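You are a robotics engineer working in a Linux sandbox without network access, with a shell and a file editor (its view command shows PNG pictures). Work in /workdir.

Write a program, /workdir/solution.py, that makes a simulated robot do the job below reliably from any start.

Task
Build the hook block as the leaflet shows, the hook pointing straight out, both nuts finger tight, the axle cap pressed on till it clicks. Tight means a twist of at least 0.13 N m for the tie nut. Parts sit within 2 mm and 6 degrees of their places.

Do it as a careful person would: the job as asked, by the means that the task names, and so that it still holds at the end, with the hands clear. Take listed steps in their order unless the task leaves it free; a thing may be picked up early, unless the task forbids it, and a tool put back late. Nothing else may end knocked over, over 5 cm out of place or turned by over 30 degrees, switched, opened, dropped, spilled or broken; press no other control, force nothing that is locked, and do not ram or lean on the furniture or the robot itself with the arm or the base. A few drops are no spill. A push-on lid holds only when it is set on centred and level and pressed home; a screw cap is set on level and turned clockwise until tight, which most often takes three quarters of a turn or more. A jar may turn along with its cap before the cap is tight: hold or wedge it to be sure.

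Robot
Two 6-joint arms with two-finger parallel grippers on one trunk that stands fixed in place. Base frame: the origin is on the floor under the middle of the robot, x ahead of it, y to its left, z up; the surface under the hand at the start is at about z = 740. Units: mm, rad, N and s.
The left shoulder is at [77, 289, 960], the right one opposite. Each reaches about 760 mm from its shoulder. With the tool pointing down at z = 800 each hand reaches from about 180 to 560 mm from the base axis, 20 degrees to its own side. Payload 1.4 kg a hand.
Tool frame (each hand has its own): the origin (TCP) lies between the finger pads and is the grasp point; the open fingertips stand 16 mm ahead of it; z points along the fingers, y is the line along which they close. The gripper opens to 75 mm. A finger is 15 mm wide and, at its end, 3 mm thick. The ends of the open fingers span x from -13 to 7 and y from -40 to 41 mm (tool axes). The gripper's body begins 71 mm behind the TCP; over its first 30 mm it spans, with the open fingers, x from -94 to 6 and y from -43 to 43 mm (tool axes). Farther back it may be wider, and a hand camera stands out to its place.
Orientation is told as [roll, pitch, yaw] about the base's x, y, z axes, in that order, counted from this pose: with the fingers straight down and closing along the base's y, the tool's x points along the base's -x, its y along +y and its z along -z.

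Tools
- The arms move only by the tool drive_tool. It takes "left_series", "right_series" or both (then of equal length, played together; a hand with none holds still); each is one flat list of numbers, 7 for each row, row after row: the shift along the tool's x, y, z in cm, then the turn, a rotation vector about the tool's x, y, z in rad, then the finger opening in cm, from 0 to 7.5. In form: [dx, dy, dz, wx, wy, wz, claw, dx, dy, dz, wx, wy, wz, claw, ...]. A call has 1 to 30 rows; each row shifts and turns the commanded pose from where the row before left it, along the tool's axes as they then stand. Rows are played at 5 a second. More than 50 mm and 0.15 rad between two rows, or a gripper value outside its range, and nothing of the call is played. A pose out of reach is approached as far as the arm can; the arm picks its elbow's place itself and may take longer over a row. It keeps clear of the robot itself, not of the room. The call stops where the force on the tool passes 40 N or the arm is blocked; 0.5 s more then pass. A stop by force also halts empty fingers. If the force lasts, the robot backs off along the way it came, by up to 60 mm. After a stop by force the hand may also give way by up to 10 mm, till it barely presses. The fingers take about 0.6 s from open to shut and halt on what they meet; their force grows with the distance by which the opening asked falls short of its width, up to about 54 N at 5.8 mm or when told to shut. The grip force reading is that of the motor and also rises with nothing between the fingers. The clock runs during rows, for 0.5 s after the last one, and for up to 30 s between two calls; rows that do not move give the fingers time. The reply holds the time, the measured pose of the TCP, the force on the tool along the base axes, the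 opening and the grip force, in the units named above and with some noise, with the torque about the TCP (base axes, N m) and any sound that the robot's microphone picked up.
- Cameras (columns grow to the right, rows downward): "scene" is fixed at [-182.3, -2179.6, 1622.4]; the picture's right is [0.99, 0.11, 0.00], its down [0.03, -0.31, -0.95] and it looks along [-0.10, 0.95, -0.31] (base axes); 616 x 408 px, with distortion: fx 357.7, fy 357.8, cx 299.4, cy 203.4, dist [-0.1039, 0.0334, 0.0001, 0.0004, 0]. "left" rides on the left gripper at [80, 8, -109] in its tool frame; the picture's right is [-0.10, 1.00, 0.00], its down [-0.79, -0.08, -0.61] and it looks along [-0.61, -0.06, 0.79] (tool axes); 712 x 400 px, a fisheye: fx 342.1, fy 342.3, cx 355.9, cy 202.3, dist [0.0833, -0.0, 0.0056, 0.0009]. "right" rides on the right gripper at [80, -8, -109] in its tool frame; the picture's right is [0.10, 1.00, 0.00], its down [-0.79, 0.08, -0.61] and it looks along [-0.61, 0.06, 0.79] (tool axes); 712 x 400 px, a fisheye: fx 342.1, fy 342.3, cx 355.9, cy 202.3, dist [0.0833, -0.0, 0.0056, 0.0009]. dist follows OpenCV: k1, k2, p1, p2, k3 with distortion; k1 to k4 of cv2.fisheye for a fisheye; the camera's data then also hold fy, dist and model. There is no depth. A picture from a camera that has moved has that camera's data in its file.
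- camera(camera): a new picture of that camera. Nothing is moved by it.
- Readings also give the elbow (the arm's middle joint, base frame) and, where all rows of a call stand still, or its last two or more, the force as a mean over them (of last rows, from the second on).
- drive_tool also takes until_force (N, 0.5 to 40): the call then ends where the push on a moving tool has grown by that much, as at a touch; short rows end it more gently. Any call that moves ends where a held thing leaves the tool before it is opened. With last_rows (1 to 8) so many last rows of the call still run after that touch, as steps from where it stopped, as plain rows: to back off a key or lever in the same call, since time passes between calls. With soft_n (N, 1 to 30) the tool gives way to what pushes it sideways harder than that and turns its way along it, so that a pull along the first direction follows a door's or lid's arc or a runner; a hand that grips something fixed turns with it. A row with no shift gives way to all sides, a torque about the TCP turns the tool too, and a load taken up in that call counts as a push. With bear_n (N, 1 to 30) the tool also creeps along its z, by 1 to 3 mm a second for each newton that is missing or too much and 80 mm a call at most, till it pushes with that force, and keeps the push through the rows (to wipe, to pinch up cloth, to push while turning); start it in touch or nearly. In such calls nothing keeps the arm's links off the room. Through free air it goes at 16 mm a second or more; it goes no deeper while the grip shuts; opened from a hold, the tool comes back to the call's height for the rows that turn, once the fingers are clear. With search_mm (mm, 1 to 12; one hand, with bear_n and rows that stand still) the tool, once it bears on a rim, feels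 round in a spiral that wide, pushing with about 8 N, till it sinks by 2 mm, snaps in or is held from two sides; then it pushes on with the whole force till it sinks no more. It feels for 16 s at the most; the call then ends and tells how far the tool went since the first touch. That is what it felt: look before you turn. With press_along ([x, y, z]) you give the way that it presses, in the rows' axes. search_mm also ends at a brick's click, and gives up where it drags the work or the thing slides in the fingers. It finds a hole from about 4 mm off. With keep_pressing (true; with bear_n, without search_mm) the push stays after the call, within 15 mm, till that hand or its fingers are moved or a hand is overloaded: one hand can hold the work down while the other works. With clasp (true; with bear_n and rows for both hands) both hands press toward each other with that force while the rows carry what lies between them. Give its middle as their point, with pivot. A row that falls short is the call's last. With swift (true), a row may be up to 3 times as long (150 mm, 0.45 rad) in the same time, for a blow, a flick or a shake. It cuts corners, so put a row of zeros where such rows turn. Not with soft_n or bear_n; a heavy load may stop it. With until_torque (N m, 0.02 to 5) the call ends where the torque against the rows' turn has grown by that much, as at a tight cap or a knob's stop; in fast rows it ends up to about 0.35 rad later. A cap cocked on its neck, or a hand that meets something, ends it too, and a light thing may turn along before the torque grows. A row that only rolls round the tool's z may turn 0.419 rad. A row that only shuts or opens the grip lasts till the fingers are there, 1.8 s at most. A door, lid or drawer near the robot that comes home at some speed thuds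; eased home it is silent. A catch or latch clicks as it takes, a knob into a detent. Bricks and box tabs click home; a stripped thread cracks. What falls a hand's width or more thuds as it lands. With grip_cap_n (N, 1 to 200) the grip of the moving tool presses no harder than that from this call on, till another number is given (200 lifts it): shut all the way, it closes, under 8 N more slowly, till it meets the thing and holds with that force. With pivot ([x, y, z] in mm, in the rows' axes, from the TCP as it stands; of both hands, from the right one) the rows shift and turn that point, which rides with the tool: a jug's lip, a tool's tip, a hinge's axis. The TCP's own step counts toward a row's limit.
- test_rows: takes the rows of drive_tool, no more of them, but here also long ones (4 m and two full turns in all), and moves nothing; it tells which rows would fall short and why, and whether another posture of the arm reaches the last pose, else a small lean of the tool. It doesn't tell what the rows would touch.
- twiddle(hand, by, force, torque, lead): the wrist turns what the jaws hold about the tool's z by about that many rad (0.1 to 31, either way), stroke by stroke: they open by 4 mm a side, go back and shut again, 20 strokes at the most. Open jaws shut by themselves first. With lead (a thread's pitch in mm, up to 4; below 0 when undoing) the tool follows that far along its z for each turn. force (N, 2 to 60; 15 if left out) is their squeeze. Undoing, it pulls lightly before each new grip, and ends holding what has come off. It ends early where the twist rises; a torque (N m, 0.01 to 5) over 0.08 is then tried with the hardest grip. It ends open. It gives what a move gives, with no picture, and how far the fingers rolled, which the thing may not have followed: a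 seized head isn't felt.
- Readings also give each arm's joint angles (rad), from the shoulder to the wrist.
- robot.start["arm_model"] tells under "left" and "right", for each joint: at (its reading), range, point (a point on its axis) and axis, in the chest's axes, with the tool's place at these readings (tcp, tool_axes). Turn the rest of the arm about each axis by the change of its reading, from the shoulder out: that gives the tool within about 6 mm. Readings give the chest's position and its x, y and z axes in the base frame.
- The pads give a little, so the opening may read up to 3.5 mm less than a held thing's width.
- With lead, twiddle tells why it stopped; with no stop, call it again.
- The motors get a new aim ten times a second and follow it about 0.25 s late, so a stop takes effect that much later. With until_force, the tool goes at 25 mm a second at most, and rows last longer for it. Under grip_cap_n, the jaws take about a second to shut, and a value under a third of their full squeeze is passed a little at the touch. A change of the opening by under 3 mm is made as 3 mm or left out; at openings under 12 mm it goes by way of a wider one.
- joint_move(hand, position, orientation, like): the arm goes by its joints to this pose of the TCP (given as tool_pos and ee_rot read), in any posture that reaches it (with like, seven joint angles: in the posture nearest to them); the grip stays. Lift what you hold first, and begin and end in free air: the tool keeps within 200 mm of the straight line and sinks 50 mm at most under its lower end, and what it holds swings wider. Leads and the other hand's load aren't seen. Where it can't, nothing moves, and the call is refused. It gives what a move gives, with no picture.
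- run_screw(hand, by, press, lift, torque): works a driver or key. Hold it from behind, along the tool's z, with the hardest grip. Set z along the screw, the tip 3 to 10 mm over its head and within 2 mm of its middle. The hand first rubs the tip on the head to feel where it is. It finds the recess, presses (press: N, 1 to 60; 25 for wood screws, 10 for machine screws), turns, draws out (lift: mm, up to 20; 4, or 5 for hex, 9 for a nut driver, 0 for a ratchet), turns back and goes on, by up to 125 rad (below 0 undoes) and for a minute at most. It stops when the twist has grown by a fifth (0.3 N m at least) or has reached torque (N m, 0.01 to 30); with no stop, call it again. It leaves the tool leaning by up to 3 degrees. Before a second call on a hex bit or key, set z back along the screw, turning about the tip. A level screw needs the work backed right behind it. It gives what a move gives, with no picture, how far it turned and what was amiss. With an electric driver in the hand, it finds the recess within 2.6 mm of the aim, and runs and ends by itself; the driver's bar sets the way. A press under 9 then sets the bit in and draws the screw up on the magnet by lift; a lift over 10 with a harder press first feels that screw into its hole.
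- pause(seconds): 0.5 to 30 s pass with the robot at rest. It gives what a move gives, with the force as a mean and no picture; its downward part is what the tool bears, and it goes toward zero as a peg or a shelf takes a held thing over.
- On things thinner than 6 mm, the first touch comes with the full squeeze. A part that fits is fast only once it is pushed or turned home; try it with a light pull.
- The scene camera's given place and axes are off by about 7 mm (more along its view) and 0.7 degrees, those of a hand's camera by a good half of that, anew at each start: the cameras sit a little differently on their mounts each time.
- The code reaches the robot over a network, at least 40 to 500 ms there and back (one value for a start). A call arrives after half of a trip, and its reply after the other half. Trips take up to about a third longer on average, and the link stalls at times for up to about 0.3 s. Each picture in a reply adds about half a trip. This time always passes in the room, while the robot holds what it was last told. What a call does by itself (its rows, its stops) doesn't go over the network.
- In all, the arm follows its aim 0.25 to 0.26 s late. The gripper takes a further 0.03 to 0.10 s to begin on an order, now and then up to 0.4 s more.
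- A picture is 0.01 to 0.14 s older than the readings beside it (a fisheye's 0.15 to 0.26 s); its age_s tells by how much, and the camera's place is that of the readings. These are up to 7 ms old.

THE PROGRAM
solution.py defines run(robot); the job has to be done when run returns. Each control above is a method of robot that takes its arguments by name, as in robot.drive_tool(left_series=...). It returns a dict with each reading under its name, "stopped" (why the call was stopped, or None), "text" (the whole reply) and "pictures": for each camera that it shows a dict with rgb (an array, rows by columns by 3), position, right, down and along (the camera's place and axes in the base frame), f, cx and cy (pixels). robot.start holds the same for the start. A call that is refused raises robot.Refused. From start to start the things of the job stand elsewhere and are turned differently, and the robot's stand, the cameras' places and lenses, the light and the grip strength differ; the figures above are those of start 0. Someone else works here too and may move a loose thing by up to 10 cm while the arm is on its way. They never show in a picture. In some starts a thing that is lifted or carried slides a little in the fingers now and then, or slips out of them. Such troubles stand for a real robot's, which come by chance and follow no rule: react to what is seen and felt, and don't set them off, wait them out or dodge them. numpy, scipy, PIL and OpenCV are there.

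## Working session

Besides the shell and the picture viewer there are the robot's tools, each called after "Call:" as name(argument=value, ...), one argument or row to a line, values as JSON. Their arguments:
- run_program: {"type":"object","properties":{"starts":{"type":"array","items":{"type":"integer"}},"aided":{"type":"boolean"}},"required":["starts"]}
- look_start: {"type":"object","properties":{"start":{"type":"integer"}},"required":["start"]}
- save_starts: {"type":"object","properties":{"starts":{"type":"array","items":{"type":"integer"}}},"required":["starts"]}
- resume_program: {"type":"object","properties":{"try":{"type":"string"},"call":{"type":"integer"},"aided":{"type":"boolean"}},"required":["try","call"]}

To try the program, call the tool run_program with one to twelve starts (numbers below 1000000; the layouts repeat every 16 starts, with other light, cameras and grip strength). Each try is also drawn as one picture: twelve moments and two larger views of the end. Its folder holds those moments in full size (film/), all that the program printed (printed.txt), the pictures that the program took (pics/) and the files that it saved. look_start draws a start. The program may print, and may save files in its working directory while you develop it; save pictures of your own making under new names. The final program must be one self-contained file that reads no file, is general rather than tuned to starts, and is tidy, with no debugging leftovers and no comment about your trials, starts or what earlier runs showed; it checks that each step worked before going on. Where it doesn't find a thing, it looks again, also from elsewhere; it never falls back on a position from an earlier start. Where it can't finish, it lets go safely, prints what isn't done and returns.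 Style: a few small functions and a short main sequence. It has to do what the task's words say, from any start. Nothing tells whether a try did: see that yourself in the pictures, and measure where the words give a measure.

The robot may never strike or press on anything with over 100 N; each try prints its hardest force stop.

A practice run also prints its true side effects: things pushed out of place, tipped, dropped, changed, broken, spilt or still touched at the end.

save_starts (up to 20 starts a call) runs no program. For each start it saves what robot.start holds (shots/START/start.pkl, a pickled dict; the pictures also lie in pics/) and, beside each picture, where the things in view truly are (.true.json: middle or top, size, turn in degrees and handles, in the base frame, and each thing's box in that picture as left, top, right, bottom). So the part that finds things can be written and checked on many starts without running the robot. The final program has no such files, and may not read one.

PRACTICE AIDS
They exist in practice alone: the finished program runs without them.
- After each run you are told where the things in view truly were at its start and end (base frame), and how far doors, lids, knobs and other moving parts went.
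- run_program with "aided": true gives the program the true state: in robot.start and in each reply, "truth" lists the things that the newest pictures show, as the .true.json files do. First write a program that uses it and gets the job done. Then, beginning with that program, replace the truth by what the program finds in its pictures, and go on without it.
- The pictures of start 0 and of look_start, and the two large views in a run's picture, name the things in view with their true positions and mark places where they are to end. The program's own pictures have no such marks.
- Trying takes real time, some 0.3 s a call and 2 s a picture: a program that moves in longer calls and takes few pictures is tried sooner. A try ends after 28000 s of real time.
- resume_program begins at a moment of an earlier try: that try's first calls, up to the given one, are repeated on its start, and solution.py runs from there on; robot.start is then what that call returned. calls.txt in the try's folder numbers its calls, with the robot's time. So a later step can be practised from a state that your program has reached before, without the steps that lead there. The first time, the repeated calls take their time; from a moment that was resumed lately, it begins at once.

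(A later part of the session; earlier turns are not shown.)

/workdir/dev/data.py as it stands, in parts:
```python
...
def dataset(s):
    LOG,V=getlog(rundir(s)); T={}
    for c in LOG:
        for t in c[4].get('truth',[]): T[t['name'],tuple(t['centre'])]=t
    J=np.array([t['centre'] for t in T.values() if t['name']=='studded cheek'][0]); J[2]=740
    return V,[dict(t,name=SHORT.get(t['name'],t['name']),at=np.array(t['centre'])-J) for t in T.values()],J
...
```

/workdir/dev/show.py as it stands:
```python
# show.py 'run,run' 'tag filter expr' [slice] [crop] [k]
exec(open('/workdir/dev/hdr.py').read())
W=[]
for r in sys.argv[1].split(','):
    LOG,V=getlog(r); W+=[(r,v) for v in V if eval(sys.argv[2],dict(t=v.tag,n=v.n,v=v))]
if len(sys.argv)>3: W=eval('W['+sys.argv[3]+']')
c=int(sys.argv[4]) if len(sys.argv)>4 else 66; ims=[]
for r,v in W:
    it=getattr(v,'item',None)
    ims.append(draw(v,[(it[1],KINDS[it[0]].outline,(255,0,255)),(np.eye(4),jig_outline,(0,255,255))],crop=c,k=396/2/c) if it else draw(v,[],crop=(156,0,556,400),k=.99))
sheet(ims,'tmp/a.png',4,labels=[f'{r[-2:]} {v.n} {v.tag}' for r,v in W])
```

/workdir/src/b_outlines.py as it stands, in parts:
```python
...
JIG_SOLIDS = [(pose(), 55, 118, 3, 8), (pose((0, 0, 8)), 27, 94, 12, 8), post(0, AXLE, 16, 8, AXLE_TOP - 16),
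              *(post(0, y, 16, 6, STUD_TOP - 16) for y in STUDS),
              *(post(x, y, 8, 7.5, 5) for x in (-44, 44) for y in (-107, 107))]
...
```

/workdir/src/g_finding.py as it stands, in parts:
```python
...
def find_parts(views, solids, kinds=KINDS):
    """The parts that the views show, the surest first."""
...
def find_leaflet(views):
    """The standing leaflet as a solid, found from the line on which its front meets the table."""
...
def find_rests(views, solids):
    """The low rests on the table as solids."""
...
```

```bash
cd /workdir; grep -E "STEP|plan|inspect|TROUBLE|EVENT|SLID|notice" runs/025_start9/trace.txt | cut -c1-210; free -m; nproc; df -h /workdir /tmp | tail -2; du -sh runs
```

```text
STEP 0 washer
 plan right 2.5 at [-108.   99.   -1.] tilts 0.01 0.00 goal [ 0. 24. 32.] seats
  inspect #68 0.79 [-0.1 -0.2 -0.6] true-est [ 0.   0.  -0.5] tilt 0/0
STEP 1 bush
 plan right 2.4 at [112.  -1.  -0.] tilts 0.00 0.00 goal [ 0. 24. 32.] seats
  inspect #106 0.58 [-0.2  0.  -0.3] true-est [0. 0. 0.] tilt 0/0
STEP 2 sheave
 plan right 3.5 at [ -2. 246.   0.] tilts 0.20 0.20 goal [ 0. 24. 67.] seats
  inspect #133 0.42 [ 0.3  0.1 10.4] true-est [0. 0. 9.] tilt 10/0
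STEP 3 washer
 plan left 3.9 at [ -4. 411.  -1.] tilts 0.39 0.40 goal [ 0. 24. 46.] seats
  inspect #187 0.56 [-0.2  0.   8.6] true-est [0.  0.  9.5] tilt 10/0
STEP 4 bush
 plan right 3.4 at [ 82. 128.  -0.] tilts 0.40 0.40 goal [ 0. 24. 46.] seats
  inspect #221 0.42 [ 0.1 -0.   9.9] true-est [ 0.  0. 11.] tilt 3/0
STEP 5 sheave
 plan left 3.8 at [-63. 362.   0.] tilts 0.40 0.40 goal [ 0. 24. 67.] seats
  inspect #251 0.48 [-0.2 -0.4 20.6] true-est [  0.   0. -10.] tilt 8/0
STEP 6 washer
 plan left 9.9 at [-98. 430.  -1.] tilts 0.01 0.00 goal [-130.  150.    0.] RELAY
 plan right 2.1 at [-130.  150.    0.] tilts 0.00 0.00 goal [ 0. 24. 67.] seats
TROUBLE the washer did not go on
 plan right 1.8 at [-130.   90.    0.] tilts 0.00 0.00 goal [ 0. 24. 67.] seats
TROUBLE the washer did not go on
 plan right 3.2 at [-130.   90.    0.] tilts 0.00 0.00 goal [ 0. 24. 67.] seats
TROUBLE the washer did not go on
 plan left 4.1 at [-130.   90.    0.] tilts 0.40 0.40 goal [ 0. 24. 67.] seats
  watch #586  at [ 2.6 24.4 70. ] lean [-0.9  0.7] held [ 5.3 -0.1 16.8] SLID true-est [-1.6 -0.4  2.5] tilt 0/1
  inspect #591 0.72 [ 0.   0.  18.6] true-est [  1.    0.  -10.5] tilt 3/0
STEP 7 spacer
 plan left 4.3 at [-12. 131.  -0.] tilts 0.60 0.60 goal [  0. -30.  41.] seats
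  watch #614 jig 0.59 [-0.  0.  0.] at [  0.7 -31.4  83.7] lean [ 1.  -2.5] held [14.9  0.2 34.4] SLID 
  inspect #632 0.00 [0.1 0.1 0. ] 
STEP 8 spacer
 plan left 3.4 at [-125.  -27.   -0.] tilts 0.40 0.40 goal [ 0. 78. 41.] seats
  watch #673 jig 0.61 [-0.9 -1.   0.2] at [ -1.6  78.  105.7] lean [-2.   1.7] held [11.2  0.4 34.9] SLID 
  inspect #686 0.54 [ 0.1 -0.1  0.2] 
STEP 9 crosshead
 plan right 3.8 at [-120. -382.    2.] tilts 0.25 0.00 goal [  0. -69.   8.] seats
  inspect #724 0.72 [-0.   0.3  1.4] true-est [0.8 0.  0.5] tilt 0/0
STEP 10 drilled cheek
 plan right 5.0 at [ 124. -275.   16.] tilts 0.40 0.40 goal [ 0.  0. 58.] seats
  watch #761  at [ 0.5  0.6 76.4] lean [ 0.3 -0.1] held [ 2.6  0.  17.3] SLID true-est [ 0.5 -0.6 -0.4] tilt 0/0
  inspect #766 0.24 [ 0.3 -0.1 10.5] true-est [ 1.  0. 12.] tilt 7/0
STEP 11 nut
 plan right 4.7 at [  54. -190.   -0.] tilts 0.40 0.40 goal [  0. -30.  76.] seats
  watch #780 jig 0.64 [0.1 0.5 0.2] at [  0.2 -29.7 108.2] lean [-5.7 -0.3] held [ 2.7  0.1 16.5] SLID true-est [ 1.4 -0.2 -1.2] tilt 0/6
               total        used        free      shared  buff/cache   available
Mem:            3984         332        3600          13         272        3652
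Swap:              0           0           0
2
/dev/vda        252G  3.5G   78G   5% /
/dev/vda        252G  3.5G   78G   5% /
1.7G	runs
```

```bash
cd /workdir; for s in 1 5 7 9 10 13 15; do echo "== $s: $(ls runs/025_start$s/pics | wc -l) pics"; tail -n 2 runs/025_start$s/printed.txt | cut -c1-200; tail -n 1 runs/025_start$s/trace.txt | cut -c1-100; done; dmesg 2>/dev/null | tail -n 5; grep -A32 "STEP 2" runs/025_start0/trace.txt | cut -c1-190 | tail -n 12;  python3 dev/show.py 025_start0 '("sheave" in t and n>136) or (t.startswith("inspect"))' :12 120
```

```text
== 1: 42 pics
== 5: 42 pics
== 7: 42 pics
== 9: 386 pics
  shift[ 0  0 -4] #787 tip [  1.7 -30.3  78.4] load [ -0.7 -30.3  77.3] F [-2.2, -0.7, 9.2] w 18.5  
== 10: 42 pics
== 13: 42 pics
== 15: 42 pics
  locate #147 [ 15.5 164.8  -0.2] true-est [ 1.5 -0.8 -0.3] tilt 0/1
  locate #149 [ 15.4 164.9  -0.3] true-est [ 1.6 -0.9 -0.2] tilt 0/1
  press4 #154 tip [ 17.2 163.5  -0.9] load [ -0.6 145.7 -11.8] F [1.2, 2.0, 7.1] w 52.1  
  jaws0 #155 tip [ 14.3 160.2  -0.8] load [ -3.7 142.4 -11.3] F [1.2, 2.8, 7.0] w 36.4  
  shift[ 0  0 30] #156 tip [ 17.6 163.4  22.4] load [ 15.9 165.1  22.3] F [0.3, 0.4, -1.9] w 36.4  
  watch #157 jig 0.78 [ 0.1 -0.8  0.4] at [ 16.7 164.   22.2] lean [-1.6 -0.6] held [-1.1  0.2 16.2] [1.4 0.2 0.2] true-est [0.3 0.  0.3] tilt 1/2
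  watch #159 jig 0.73 [ 0.1  0.6 -0. ] at [ 2.4 25.2 98. ] lean [ 0.5 -1.1] held [-0.6  0.1 16.1] [1.9 0.1 0.1] true-est [ 0.5 -0.2  1.5] tilt 1/1
  watch #164 jig 0.70 [ 0.4 -0.9 -0.1] at [ 0.6 23.2 76.9] lean [-0.3 -0. ] held [-0.6  0.1 16.1] [1.9 0.1 0.1] true-est [ 0.4 -0.2  0.6] tilt 0/0
  watch #169 jig 0.71 [-0.2  0.7  0.2] at [ 0.1 25.1 77.9] lean [ 0.  -0.1] held [-0.6  0.1 16.1] [1.9 0.1 0.1] true-est [-0.1 -0.1  0.6] tilt 0/0
  watch #174 jig 0.68 [-0.2  0.1 -0.3] at [-0.8 24.2 77.9] lean [0.2 0.1] held [-0.6  0.1 16.1] [1.9 0.1 0.1] true-est [-0.2 -0.2  0.6] tilt 0/0
  stir2 #175 tip [-0.5 23.  69.3] load [-0.6 23.5 69.1] F [0.0, 0.9, 0.2] w 36.4  
  shift[ 0  0 -4] #176 tip [-0.2 23.3 66.6] load [-0.3 23.9 66.5] F [-2.4, -0.8, 0.2] w 36.4  
```

View /workdir/tmp/a.png

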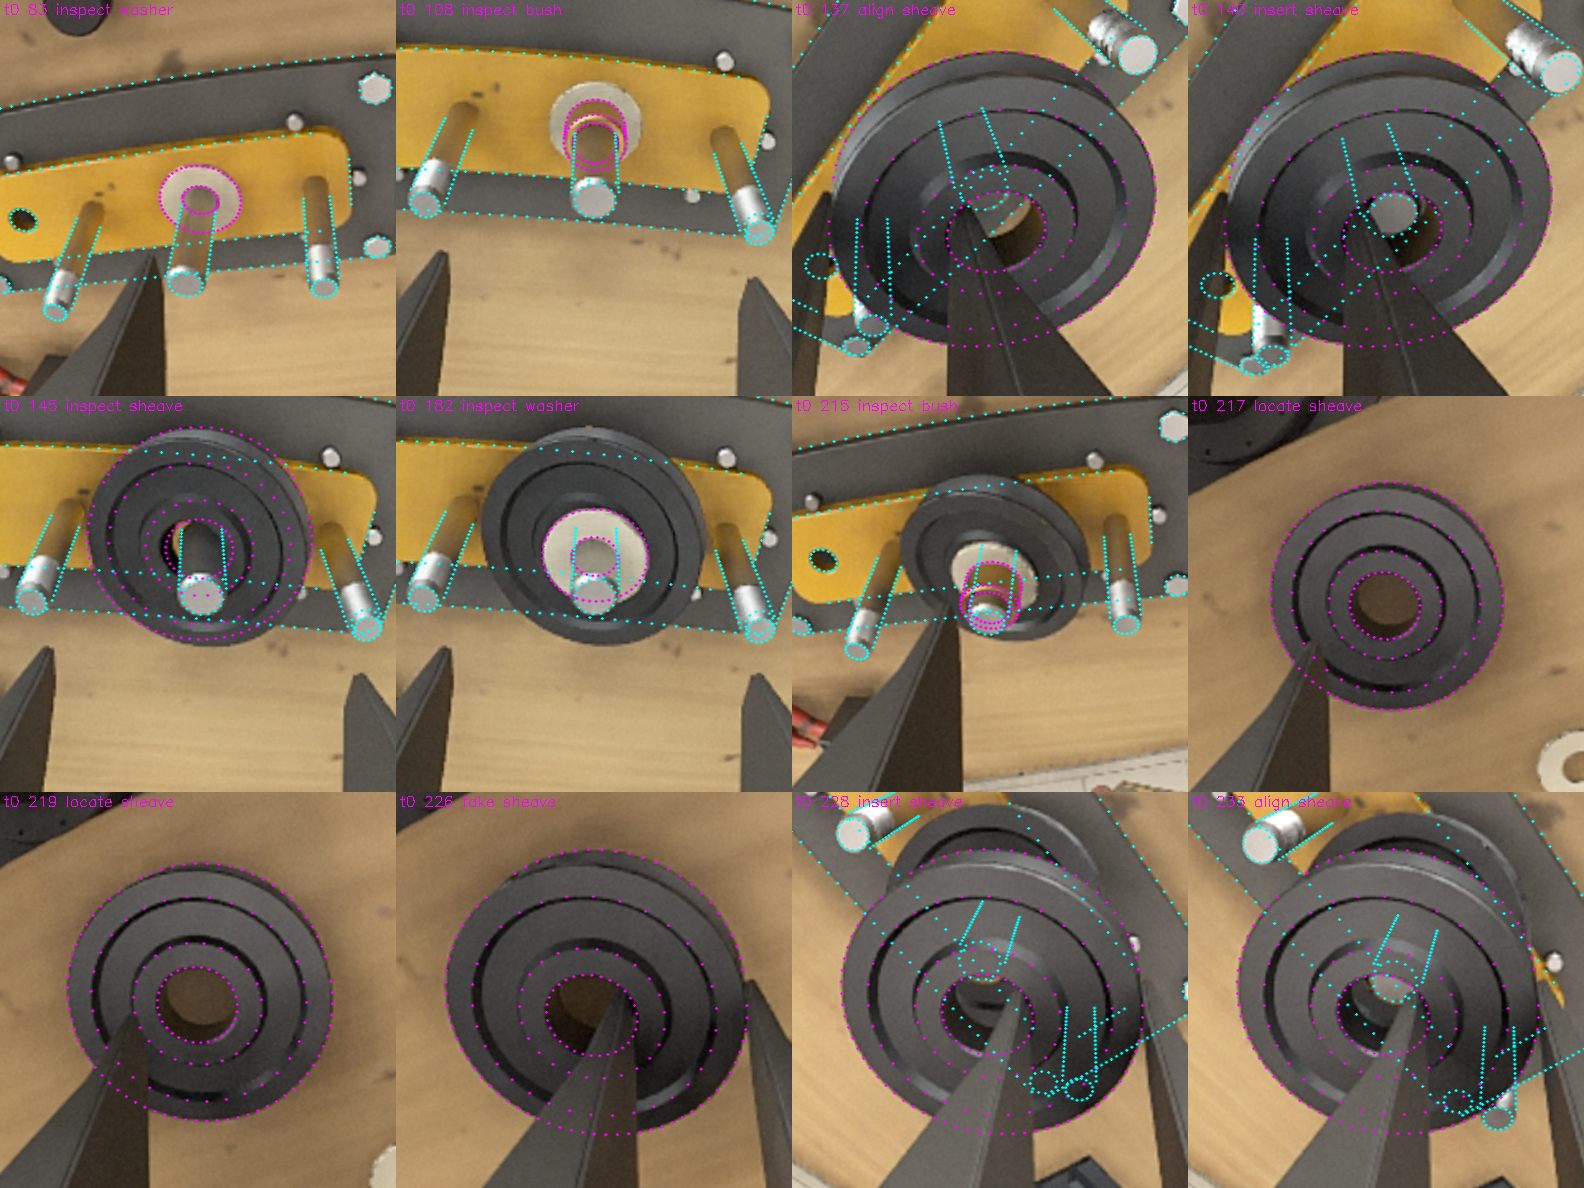

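```bash
cd /workdir; for r in 025_start0 025_start9 018_start0 018_start6 018_start12; do echo $r; awk '/STEP/{s=($3=="sheave")} s' runs/$r/trace.txt | grep -B3 -A2 "jaws41" | grep -E "watch|jaws|press|shift\[ *0\." | cut -c1-200; done
cat > dev/t.py <<'E'
import resource
R=lambda t:print(t,resource.getrusage(0).ru_maxrss//1024,'MB')
exec(open('/workdir/dev/hdr.py').read()); exec(open('dev/data.py').read()); R('import')
V,T,J=dataset(1); R('views')
L=find_leaflet(V); R('leaflet'); P=find_parts(V,JIG_SOLIDS+L); R('parts'); find_rests(V,JIG_SOLIDS); R('rests')
E
python3 dev/t.py
```

```text
025_start0
  watch #140  at [-0.9 23.3 66.2] lean [0.1 0. ] held [-0.2 25.3 26.5] [2.3 0.3 0.8] true-est [ 0.9 -1.3 -0.2] tilt 0/0
  jaws41.5 #142 tip [-20.6  12.6  77.3] load [ 1.8 25.  67.6] F [0.3, -0.3, -0.2] w 41.6  
  watch #241  at [ 0.3 24.6 66.7] lean [-0.1 -0. ] held [ -2.2 -25.5  28.3] [ 0.2 -0.1  0.1] true-est [-0.3  0.4 -0.7] tilt 0/0
  jaws41.5 #243 tip [-20.9  31.5  79.5] load [ 2.2 19.  68.6] F [3.5, -2.9, 0.8] w 40.9  
025_start9
  watch #128  at [-1.2 24.1 66.6] lean [0.  0.4] held [-3.  25.2 28.1] [1.2 0.2 0.8] true-est [ 0.2 -0.1 -0.6] tilt 0/0
  jaws41.5 #130 tip [-22.7  15.2  80.3] load [ 0.  27.4 69. ] F [1.3, 0.6, -0.4] w 41.4  
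  watch #246  at [-0.  24.2 67. ] lean [0.1 0. ] held [ 5.  25.8 25.4] [ 1.1  0.8 -0.3] true-est [ 1.  -0.2 -0. ] tilt 0/0
  shift[ 0.  0. -0.] #247 tip [-24.8  16.7  77.7] load [-0.2 24.3 66.9] F [0.3, -0.3, -2.3] w 31.1  
  jaws41.5 #248 tip [-22.   12.9  78.5] load [ 2.8 20.4 68. ] F [2.5, -4.7, 0.0] w 40.9  
018_start0
  watch #131 jig 0.80 [ 0.3 -0.4 -0. ] at [ 0.  23.4 78. ] lean [-0.1 -0. ] held [-0.5 25.4 26.3] true-est [-0.  -0.4  0. ] tilt 0/0
  shift[  0.   0. -11.] #132 tip [-22.3  11.5  75.7] load [ 0.3 23.6 65.8] F [-0.2, -0.1, -2.7] w 30.4  
  jaws41.5 #134 tip [-21.  13.  76.] load [ 1.7 25.2 66.3] F [0.2, -0.4, -1.0] w 41.3  
018_start6
  watch #124 jig 0.76 [-0.3 -0.1  0. ] at [-0.2 23.7 78.1] lean [ 0.1 -0.1] held [  0.1 -25.5  27.4] true-est [ 0.2  0.3 -0.1] tilt 0/0
  shift[  0.    0.  -11.1] #125 tip [-19.3  41.9  76.6] load [-0.2 24.5 66.1] F [-1.4, 1.5, -3.2] w 31.0  
  jaws41.5 #127 tip [-17.   38.2  78.8] load [ 2.2 20.6 68.6] F [0.9, -2.0, 0.6] w 42.0  
  watch #242 jig 0.80 [0.5 0.3 0. ] at [ 0.4 24.1 78.1] lean [ 0.1 -0.3] held [ -1.6 -25.1  29. ] true-est [ 0.6 -0.  -0.1] tilt 0/0
  shift[  0.    0.  -11.1] #243 tip [-22.   36.6  78.3] load [ 0.5 23.9 66.8] F [-2.2, 2.7, -3.5] w 31.0  
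  jaws41.5 #245 tip [-19.9  33.3  79.5] load [ 2.7 20.3 68.4] F [2.1, -1.8, -1.0] w 40.9  
018_start12
  watch #142 jig 0.72 [-0.2  0.3 -0.1] at [-0.2 24.4 77.8] lean [0.1 0. ] held [-2.1 25.2 28.6] true-est [ 0.2 -0.4  0.2] tilt 0/0
  shift[  0.    0.  -10.8] #143 tip [-23.4  12.2  77.1] load [-0.7 24.9 65.9] F [1.6, 1.2, -2.6] w 31.2  
  jaws41.5 #145 tip [-21.4  15.2  79.1] load [ 1.4 28.  68.3] F [2.3, 1.0, -0.7] w 41.2  
import 88 MB
views 243 MB
leaflet 287 MB
parts 287 MB
rests 291 MB
```

```bash
cd /workdir && ls && wc -l src/* dev/*.py
```

```text
__pycache__
dev
pics
runs
shots
solution.py
src
start0
tmp
    84 src/a_geometry.py
    82 src/b_outlines.py
   172 src/c_view.py
   215 src/d_arm.py
    57 src/e_survey.py
   161 src/f_parts.py
   110 src/g_finding.py
   135 src/h_plan.py
    61 src/i_bench.py
   155 src/j_handling.py
    70 src/k_fastening.py
    37 src/y_steps.py
    58 dev/base.py
     8 dev/calls.py
    26 dev/data.py
    84 dev/devlib.py
    28 dev/e1.py
    27 dev/e2.py
    47 dev/fingers.py
    56 dev/fit0.py
    35 dev/fit1.py
    35 dev/fit2.py
    53 dev/fit3.py
    45 dev/fit4.py
    29 dev/hdr.py
    42 dev/shapefit.py
    11 dev/show.py
     5 dev/t.py
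    27 dev/t_batch.py
    48 dev/t_batch2.py
    24 dev/t_batch3.py
    33 dev/t_batch4.py
    20 dev/t_batch5.py
     9 dev/t_batch6.py
    15 dev/t_body.py
    42 dev/t_bundle.py
    12 dev/t_c.py
    21 dev/t_cal.py
    31 dev/t_cross.py
    21 dev/t_det.py
    13 dev/t_err.py
    19 dev/t_hook.py
     7 dev/t_l.py
    27 dev/t_plan.py
     4 dev/t_s.py
    28 dev/t_watch.py
    30 dev/util.py
    29 dev/x1.py
    28 dev/x10.py
    20 dev/x2.py
    50 dev/x3.py
    15 dev/x4.py
    13 dev/x5.py
    17 dev/x6.py
    12 dev/x7.py
    12 dev/x8.py
    28 dev/x9.py
  2583 total
```

```bash
cd /workdir && cat src/a_geometry.py src/b_outlines.py src/c_view.py
```

```text
"""Builds the hook block on its jig, guided by the two hand cameras.

All places are in the jig's frame, in mm: the origin is on the table under the middle of the
studded cheek, z is up and the hook is to point along -y. Poses are 4 x 4 matrices.
"""
import dataclasses
import functools
import itertools

import cv2
import numpy as np
from numpy.linalg import inv, norm
from scipy.ndimage import gaussian_filter1d
from scipy.spatial.transform import Rotation


class Trouble(Exception):
    """A step did not work."""


# ---------------------------------------------------------------- poses

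def pose(shift=(0, 0, 0), turn=(0, 0, 0)):
    T = np.eye(4)
    T[:3, 3] = shift
    T[:3, :3] = turn if np.ndim(turn) == 2 else cv2.Rodrigues(np.array(turn, float))[0]
    return T


def spin(yaw):
    return pose(turn=(0, 0, yaw))


def carry(T, points):
    return np.asarray(points) @ T[:3, :3].T + T[:3, 3]


def rotvec(T):
    return Rotation.from_matrix(T[:3, :3]).as_rotvec()


def nudged(T, step):
    """T turned about its own origin by step[:3] and shifted by step[3:], in the outer axes."""
    return pose(T[:3, 3] + step[3:], pose(turn=step[:3])[:3, :3] @ T[:3, :3])


def gap(A, B):
    """The step that nudges A to B."""
    return np.r_[rotvec(B @ inv(A)), B[:3, 3] - A[:3, 3]]


def raised(T, height):
    return pose((0, 0, height)) @ T


def unit(v):
    return v / (norm(v, axis=-1, keepdims=True) + 1e-12)


def spread(tilt, yaw, level, height):
    """The covariance of a step, from its deviations in rad and mm."""
    return np.diag(np.square([tilt, tilt, yaw, level, level, height]))


def fuse(link, doubt, step, told, before=None):
    """A Kalman update from a fit that made this step under that doubt: the state's step and its covariance."""
    before = link if before is None else before
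    return link @ np.linalg.solve(doubt, step), before - link @ told @ inv(np.eye(6) + doubt @ told) @ link.T


def distance_to(solid, points):
    """Signed distance from a solid: (pose of its foot, half width, half length, corner radius, height)."""
    T, half_x, half_y, corner, height = solid
    p = carry(inv(T), points)
    x, y = abs(p[..., 0]) - half_x + corner, abs(p[..., 1]) - half_y + corner
    side = np.hypot(x.clip(0), y.clip(0)) + np.maximum(x, y).clip(None, 0) - corner
    end = abs(p[..., 2] - height / 2) - height / 2
    return np.hypot(side.clip(0), end.clip(0)) + np.maximum(side, end).clip(None, 0)


def post(x, y, z, radius, height):
    return pose((x, y, z)), radius, radius, radius, height


# ---------------------------------------------------------------- outlines
# An outline has a row for each edge point: its place, the edge's direction (the inside lies to
# its left in a picture) and the colour step from outside to inside (zeros: any step).

ANY, DARK, LIGHT = (0, 0, 0), (-1, 0, 0), (1, 0, 0)
HOOK_HOLE, AXLE, STUDS = -69.0, 24.0, (-30.0, 78.0)
CHEEK_TOP, AXLE_TOP, STUD_TOP = 16.0, 74.0, 83.0


def edge_points(places, directions, cue):
    return np.hstack([places, np.broadcast_to(directions, places.shape), np.broadcast_to(cue, places.shape)])


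def line(a, b, cue=ANY, step=3):
    a, b = np.array(a, float), np.array(b, float)
    count = max(2, round(norm(b - a) / step))
    return edge_points(a + np.outer((np.arange(count) + .5) / count, b - a), unit(b - a), cue)


def circle(x, y, z, radius, cue=ANY, count=32):
    angle = np.arange(count) * 2 * np.pi / count
    c, s = np.cos(angle), np.sin(angle)
    return edge_points(np.c_[x + radius * c, y + radius * s, z + 0 * c], np.c_[-s, c, 0 * c], cue)


def rectangle(half_x, half_y, corner, z, cue, step=6):
    x, y = half_x - corner, half_y - corner
    return np.vstack([line((s * half_x, -s * y, z), (s * half_x, s * y, z), cue, step) for s in (1, -1)]
                     + [line((s * x, s * half_y, z), (-s * x, s * half_y, z), cue, step / 2) for s in (1, -1)])


def facing(outline, eye):
    """Which points of a level outline lie on the side towards the eye."""
    return ((eye[:2] - outline[:, :2]) * outline[:, [4, 3]] * (1, -1)).sum(1) > 0


def flanks(x, y, low, high, radius, eye, cue=ANY):
    """The two sides of an upright cylinder."""
    away = np.array([x, y, 0]) - eye * (1, 1, 0)
    if norm(away) < 2 * radius:
        return np.empty((0, 9))
    sine = radius / norm(away)
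    right, back = np.cross(unit(away), (0, 0, radius)) * np.sqrt(1 - sine ** 2), unit(away) * radius * sine
    foot, head = (x, y, low) - back, (x, y, high) - back
    return np.vstack([line(foot + right, head + right, cue), line(head - right, foot - right, cue)])


def slab(half_x, half_y, corner, z, near_z, cue, eye):
    """The edges of a plate. Those towards the eye show a little lower than the others."""
    outline = rectangle(half_x, half_y, corner, z, cue)
    outline[facing(outline, eye), 2] = near_z
    return outline


def jig_outline(eye):
    parts = [slab(55.15, 118, 4, 6.8, 1.3, DARK, eye), slab(27.1, 94, 13, 15.5, 14.8, LIGHT, eye),
             circle(0, HOOK_HOLE, 15.4, 7.05, DARK, 16)]
    parts += [circle(x, y, 11.9, 6.7, LIGHT, 12) for x in (-44, 44) for y in (-107, 107)]
    for y, radius, top in (STUDS[0], 5.9, STUD_TOP), (STUDS[1], 5.9, STUD_TOP), (AXLE, 7.9, AXLE_TOP):
        parts += [flanks(0, y, CHEEK_TOP + 8, top - 3, radius, eye), circle(0, y, top + .2, radius - 1.25, ANY, 16)]
    return np.vstack(parts)


JIG_SOLIDS = [(pose(), 55, 118, 3, 8), (pose((0, 0, 8)), 27, 94, 12, 8), post(0, AXLE, 16, 8, AXLE_TOP - 16),
              *(post(0, y, 16, 6, STUD_TOP - 16) for y in STUDS),
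              *(post(x, y, 8, 7.5, 5) for x in (-44, 44) for y in (-107, 107))]


def finger_outline(opening):
    """Both fingers as the hand's camera sees them, in the tool's frame."""
    corners = np.array([(-35.8, .55, -24), (-23.3, .55, -4), (-7.15, .55, 16), (4.3, .55, 16), (4.3, 3.4, 16),
                        (6.5, 6.9, -14.3), (6.5, 14.2, -32), (6.5, 20, -46)]) + (0, opening / 2, 0)
    return np.vstack([line(a, b, DARK, 1.5) for side in (corners[::-1], corners * (1, -1, 1))
                      for a, b in zip(side, side[1:])])


def finger_slices():
    """Points that span one finger, from its inner face outwards, and the gripper's body behind it."""
    levels = [(16, -7.2, 3.4), (-4, -23.3, 5.7), (-14, -29.6, 6.9), (-32, -41, 14.2), (-46, -80, 21), (-56, -90, 27)]
    return np.array([[(x, y, z) for x in (back, 6.5) for y in (0, thick)] for z, back, thick in levels])


# ---------------------------------------------------------------- pictures

CELL = 2
GROUND = np.stack([*np.mgrid[-210:340:CELL, -600:600:CELL], np.full((275, 600), 8.)], -1)


def wood_colour(picture):
    pixels = picture['rgb'][::4, ::4].reshape(-1, 3)
    red, green, blue = pixels.T
    woody = (red > 1.08 * green) & (green > 1.15 * blue) & (blue > .35 * red) & (red > 70)
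    return np.median(pixels[woody], axis=0) if woody.sum() > 200 else np.array([170., 135, 90])


# Colours are tested on a picture's tint: its colour divided by that of the table's wood.

def grey(red, green, blue):
    return blue > 1.22 * red


def white(red, green, blue):
    return (blue > 1.22 * red) & (red > .8)


def dark(red, green, blue):
    return red < .55


def charcoal(red, green, blue):
    return (blue > 1.22 * red) & (red < .65)


def bronze(red, green, blue):
    return blue < .8 * red


def yellow(red, green, blue):
    return (blue < .68 * green) & (green > .8) & (red < 1.35 * green)


def scarlet(red, green, blue):
    return (red > 1.45 * green) & (blue > .8 * green)


def bare(red, green, blue):
    return (abs(blue - red) < .2 * red) & (red > .55)


class View:
    """A hand camera's picture, with the camera's pose."""

    def __init__(self, picture, T, hue):
        self.T, self.lens = T, np.array(picture['dist'])
        self.focal = np.array([picture['f'], picture['fy']])
        self.middle = np.array([picture['cx'], picture['cy']])
        rgb = picture['rgb'].astype(np.float32)
        wood = np.float32(hue / hue[0] * wood_colour(picture)[0])
        self.rgb = rgb * (170 / wood[0])
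        self.tint = cv2.GaussianBlur(rgb / wood, (0, 0), .8) + .02
        self.free = np.ones(rgb.shape[:2], np.uint8)

    def project(self, points):
        p = carry(inv(self.T), points)
        r = np.hypot(p[..., :1], p[..., 1:2]) + 1e-9
        angle = np.arctan2(r, p[..., 2:])
        return self.middle + self.focal * p[..., :2] / r * angle * np.polyval([*self.lens[::-1], 1], angle ** 2)

    def on_level(self, pixels, z):
        """Where the rays through these pixels meet the level z."""
        flat = (np.asarray(pixels, float) - self.middle) / self.focal
        angle = r = norm(flat, axis=-1, keepdims=True) + 1e-9
        for _ in range(10):
            angle = r / np.polyval([*self.lens[::-1], 1], angle ** 2)
        rays = np.concatenate([flat / r * np.sin(angle), np.cos(angle)], -1) @ self.T[:3, :3].T
        return self.T[:3, 3] + rays * (self.T[2, 3] - z) / np.maximum(-rays[..., 2:], 1e-3)

    def hide(self, points):
        """Rules out the pixels that a convex body with these corners covers."""
        cv2.fillConvexPoly(self.free, cv2.convexHull(self.project(points).round().astype(np.int32)), 0)

    def contours(self, colour, closing=3):
        mask = cv2.morphologyEx(colour(*self.tint.transpose(2, 0, 1)) * self.free, cv2.MORPH_CLOSE,
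                                np.ones((closing, closing), np.uint8))
        return cv2.findContours(mask, cv2.RETR_EXTERNAL, cv2.CHAIN_APPROX_NONE)[0]

    def ground(self):
        return self.project(GROUND)

    def spots(self, colour, least, most):
        """The pixels in the middle of the patches of a colour whose half width in mm is between these bounds."""
        mask = np.zeros_like(self.free)
        for contour in self.contours(colour, 5):
            small = np.ptp(self.on_level(contour[:, 0], 8), axis=0).max() < 2.5 * most + 20
            cv2.drawContours(mask, [cv2.convexHull(contour) if small else contour], 0, 1, -1)
        depth = CELL * cv2.distanceTransform(self.sample(mask, self.ground), cv2.DIST_L2, 5)
        count, labels = cv2.connectedComponents(np.uint8(depth > least))
        cores = [labels == k for k in range(1, count)]
        return [self.project(GROUND[core].mean(0)) for core in cores if depth[core].max() < most]

    @staticmethod
    def sample(image, pixels):
        return cv2.remap(image, np.atleast_3d(pixels.astype(np.float32)).reshape(len(pixels), -1, 2), None,
                         cv2.INTER_LINEAR).reshape(pixels.shape[:-1] + image.shape[2:])

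    def shows(self, points, solids=()):
        """Which points are in the picture, and hidden neither by the hand nor by one of the solids."""
        seen = self.sample(self.free, self.project(points)) > 0
        sight = points[:, None] + unit(self.T[:3, 3] - points)[:, None] * np.arange(0, 130, 3.)[:, None]
        for solid in solids:
            if distance_to(solid, sight[:, ::10]).min() < 20:
                distance = distance_to(solid, sight)
                seen &= (distance.min(1) > 1.5) | (abs(distance[:, 0]) < 1.5) & (distance.min(1) > -2)
        return seen

    def normals(self, T, outline):
        pixels = self.project(carry(T, outline[:, :3]))
        along = unit(self.project(carry(T, outline[:, :3] + .1 * outline[:, 3:6])) - pixels)
        return pixels, along[:, ::-1] * (1, -1)

    def steps(self, pixels, inward, cue, reach):
        """How strong an edge there is at each half pixel along the normals."""
        offsets = np.arange(-reach - 2, reach + 2.1, .5)
        profile = self.sample(self.rgb, pixels[:, None] + offsets[:, None] * inward[:, None])
        slope = 2 * gaussian_filter1d(profile, 1.4, axis=1, order=1)
        return offsets, np.where(cue.any(1)[:, None], (slope * cue[:, None]).sum(2), norm(slope, axis=2) / 1.5)

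    def edges(self, T, outline, reach):
        """The edge nearest to each point of the outline: its pixel, normal and weight."""
        pixels, inward = self.normals(T, outline)
        offsets, strength = self.steps(pixels, inward, outline[:, 6:], reach)
        left, middle, right = strength[:, 2:-4], strength[:, 3:-3], strength[:, 4:-2]
        peaks = np.where((middle >= left) & (middle > right), middle.clip(0), 0)
        best = np.arange(len(pixels)), (np.sqrt(peaks) * np.exp(-.5 * (offsets[3:-3] / reach) ** 2)).argmax(1)
        fine = (left - right)[best] / np.minimum((left - 2 * middle + right)[best], -1e-6) / 4
        found = pixels + (offsets[3:-3][best[1]] + fine.clip(-.5, .5))[:, None] * inward
        return found, inward, ((peaks[best] - 2) / 8).clip(0, 1)

    def slide(self, T, outline, reach):
        """The pose shifted across the line of sight to where the outline matches best."""
        pixels, inward = self.normals(T, outline)
        grid = np.arange(-reach, reach + .1, 1 if reach < 12 else 2)
        shifts = np.stack(np.meshgrid(grid, grid), -1).reshape(-1, 2)
        places = pixels[:, None] + shifts
        slope = (self.sample(self.rgb, places + inward[:, None]) - self.sample(self.rgb, places - inward[:, None])) / 2
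        cue = outline[:, None, 6:]
        strength = np.where(cue.any(2), (slope * cue).sum(2), norm(slope, axis=2) / 1.5)
        match = np.tanh(strength.clip(0) / 15).mean(0) * (1 - .1 * (shifts ** 2).sum(1) / reach ** 2)
        middle = carry(T, outline[:, :3].mean(0))
        return pose(self.on_level(self.project(middle) + shifts[match.argmax()], middle[2]) - middle) @ T

    def fit(self, shape, guess, doubt, solids=(), search=0, start=None, reaches=(4, 3, 2, 1.5, 1.5)):
        """Fits a shape's pose. Returns it, the share of its edges that match, and what the picture tells of it."""
        T = guess if start is None else start
        outline = shape(carry(inv(T), self.T[:3, 3]))
        outline = outline[self.shows(carry(T, outline[:, :3]), solids)]
        if len(outline) < 12:
            return guess, 0., np.zeros((6, 6))
        if search:
            return self.fit(shape, guess, doubt, solids, 0, self.slide(T, outline, search), reaches)
        trust = inv(doubt)
        for reach in reaches:
            found, inward, weight = self.edges(T, outline, reach)
            for _ in range(2):
                trials = np.array([carry(nudged(T, step), outline[:, :3]) for step in np.eye(7, 6, -1) * 1e-4])
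                miss = ((self.project(trials) - found) * inward).sum(2)
                slope, miss = (miss[1:] - miss[0]) * 1e4, miss[0]
                weighted = slope * weight / (1 + (3 * miss / reach) ** 2) / reach ** 2
                told = weighted @ slope.T
                T = nudged(T, -np.linalg.solve(told + trust, weighted @ miss + trust @ gap(guess, T)))
        return T, (weight * np.exp(-miss ** 2)).sum() / (len(miss) + 4), told
```

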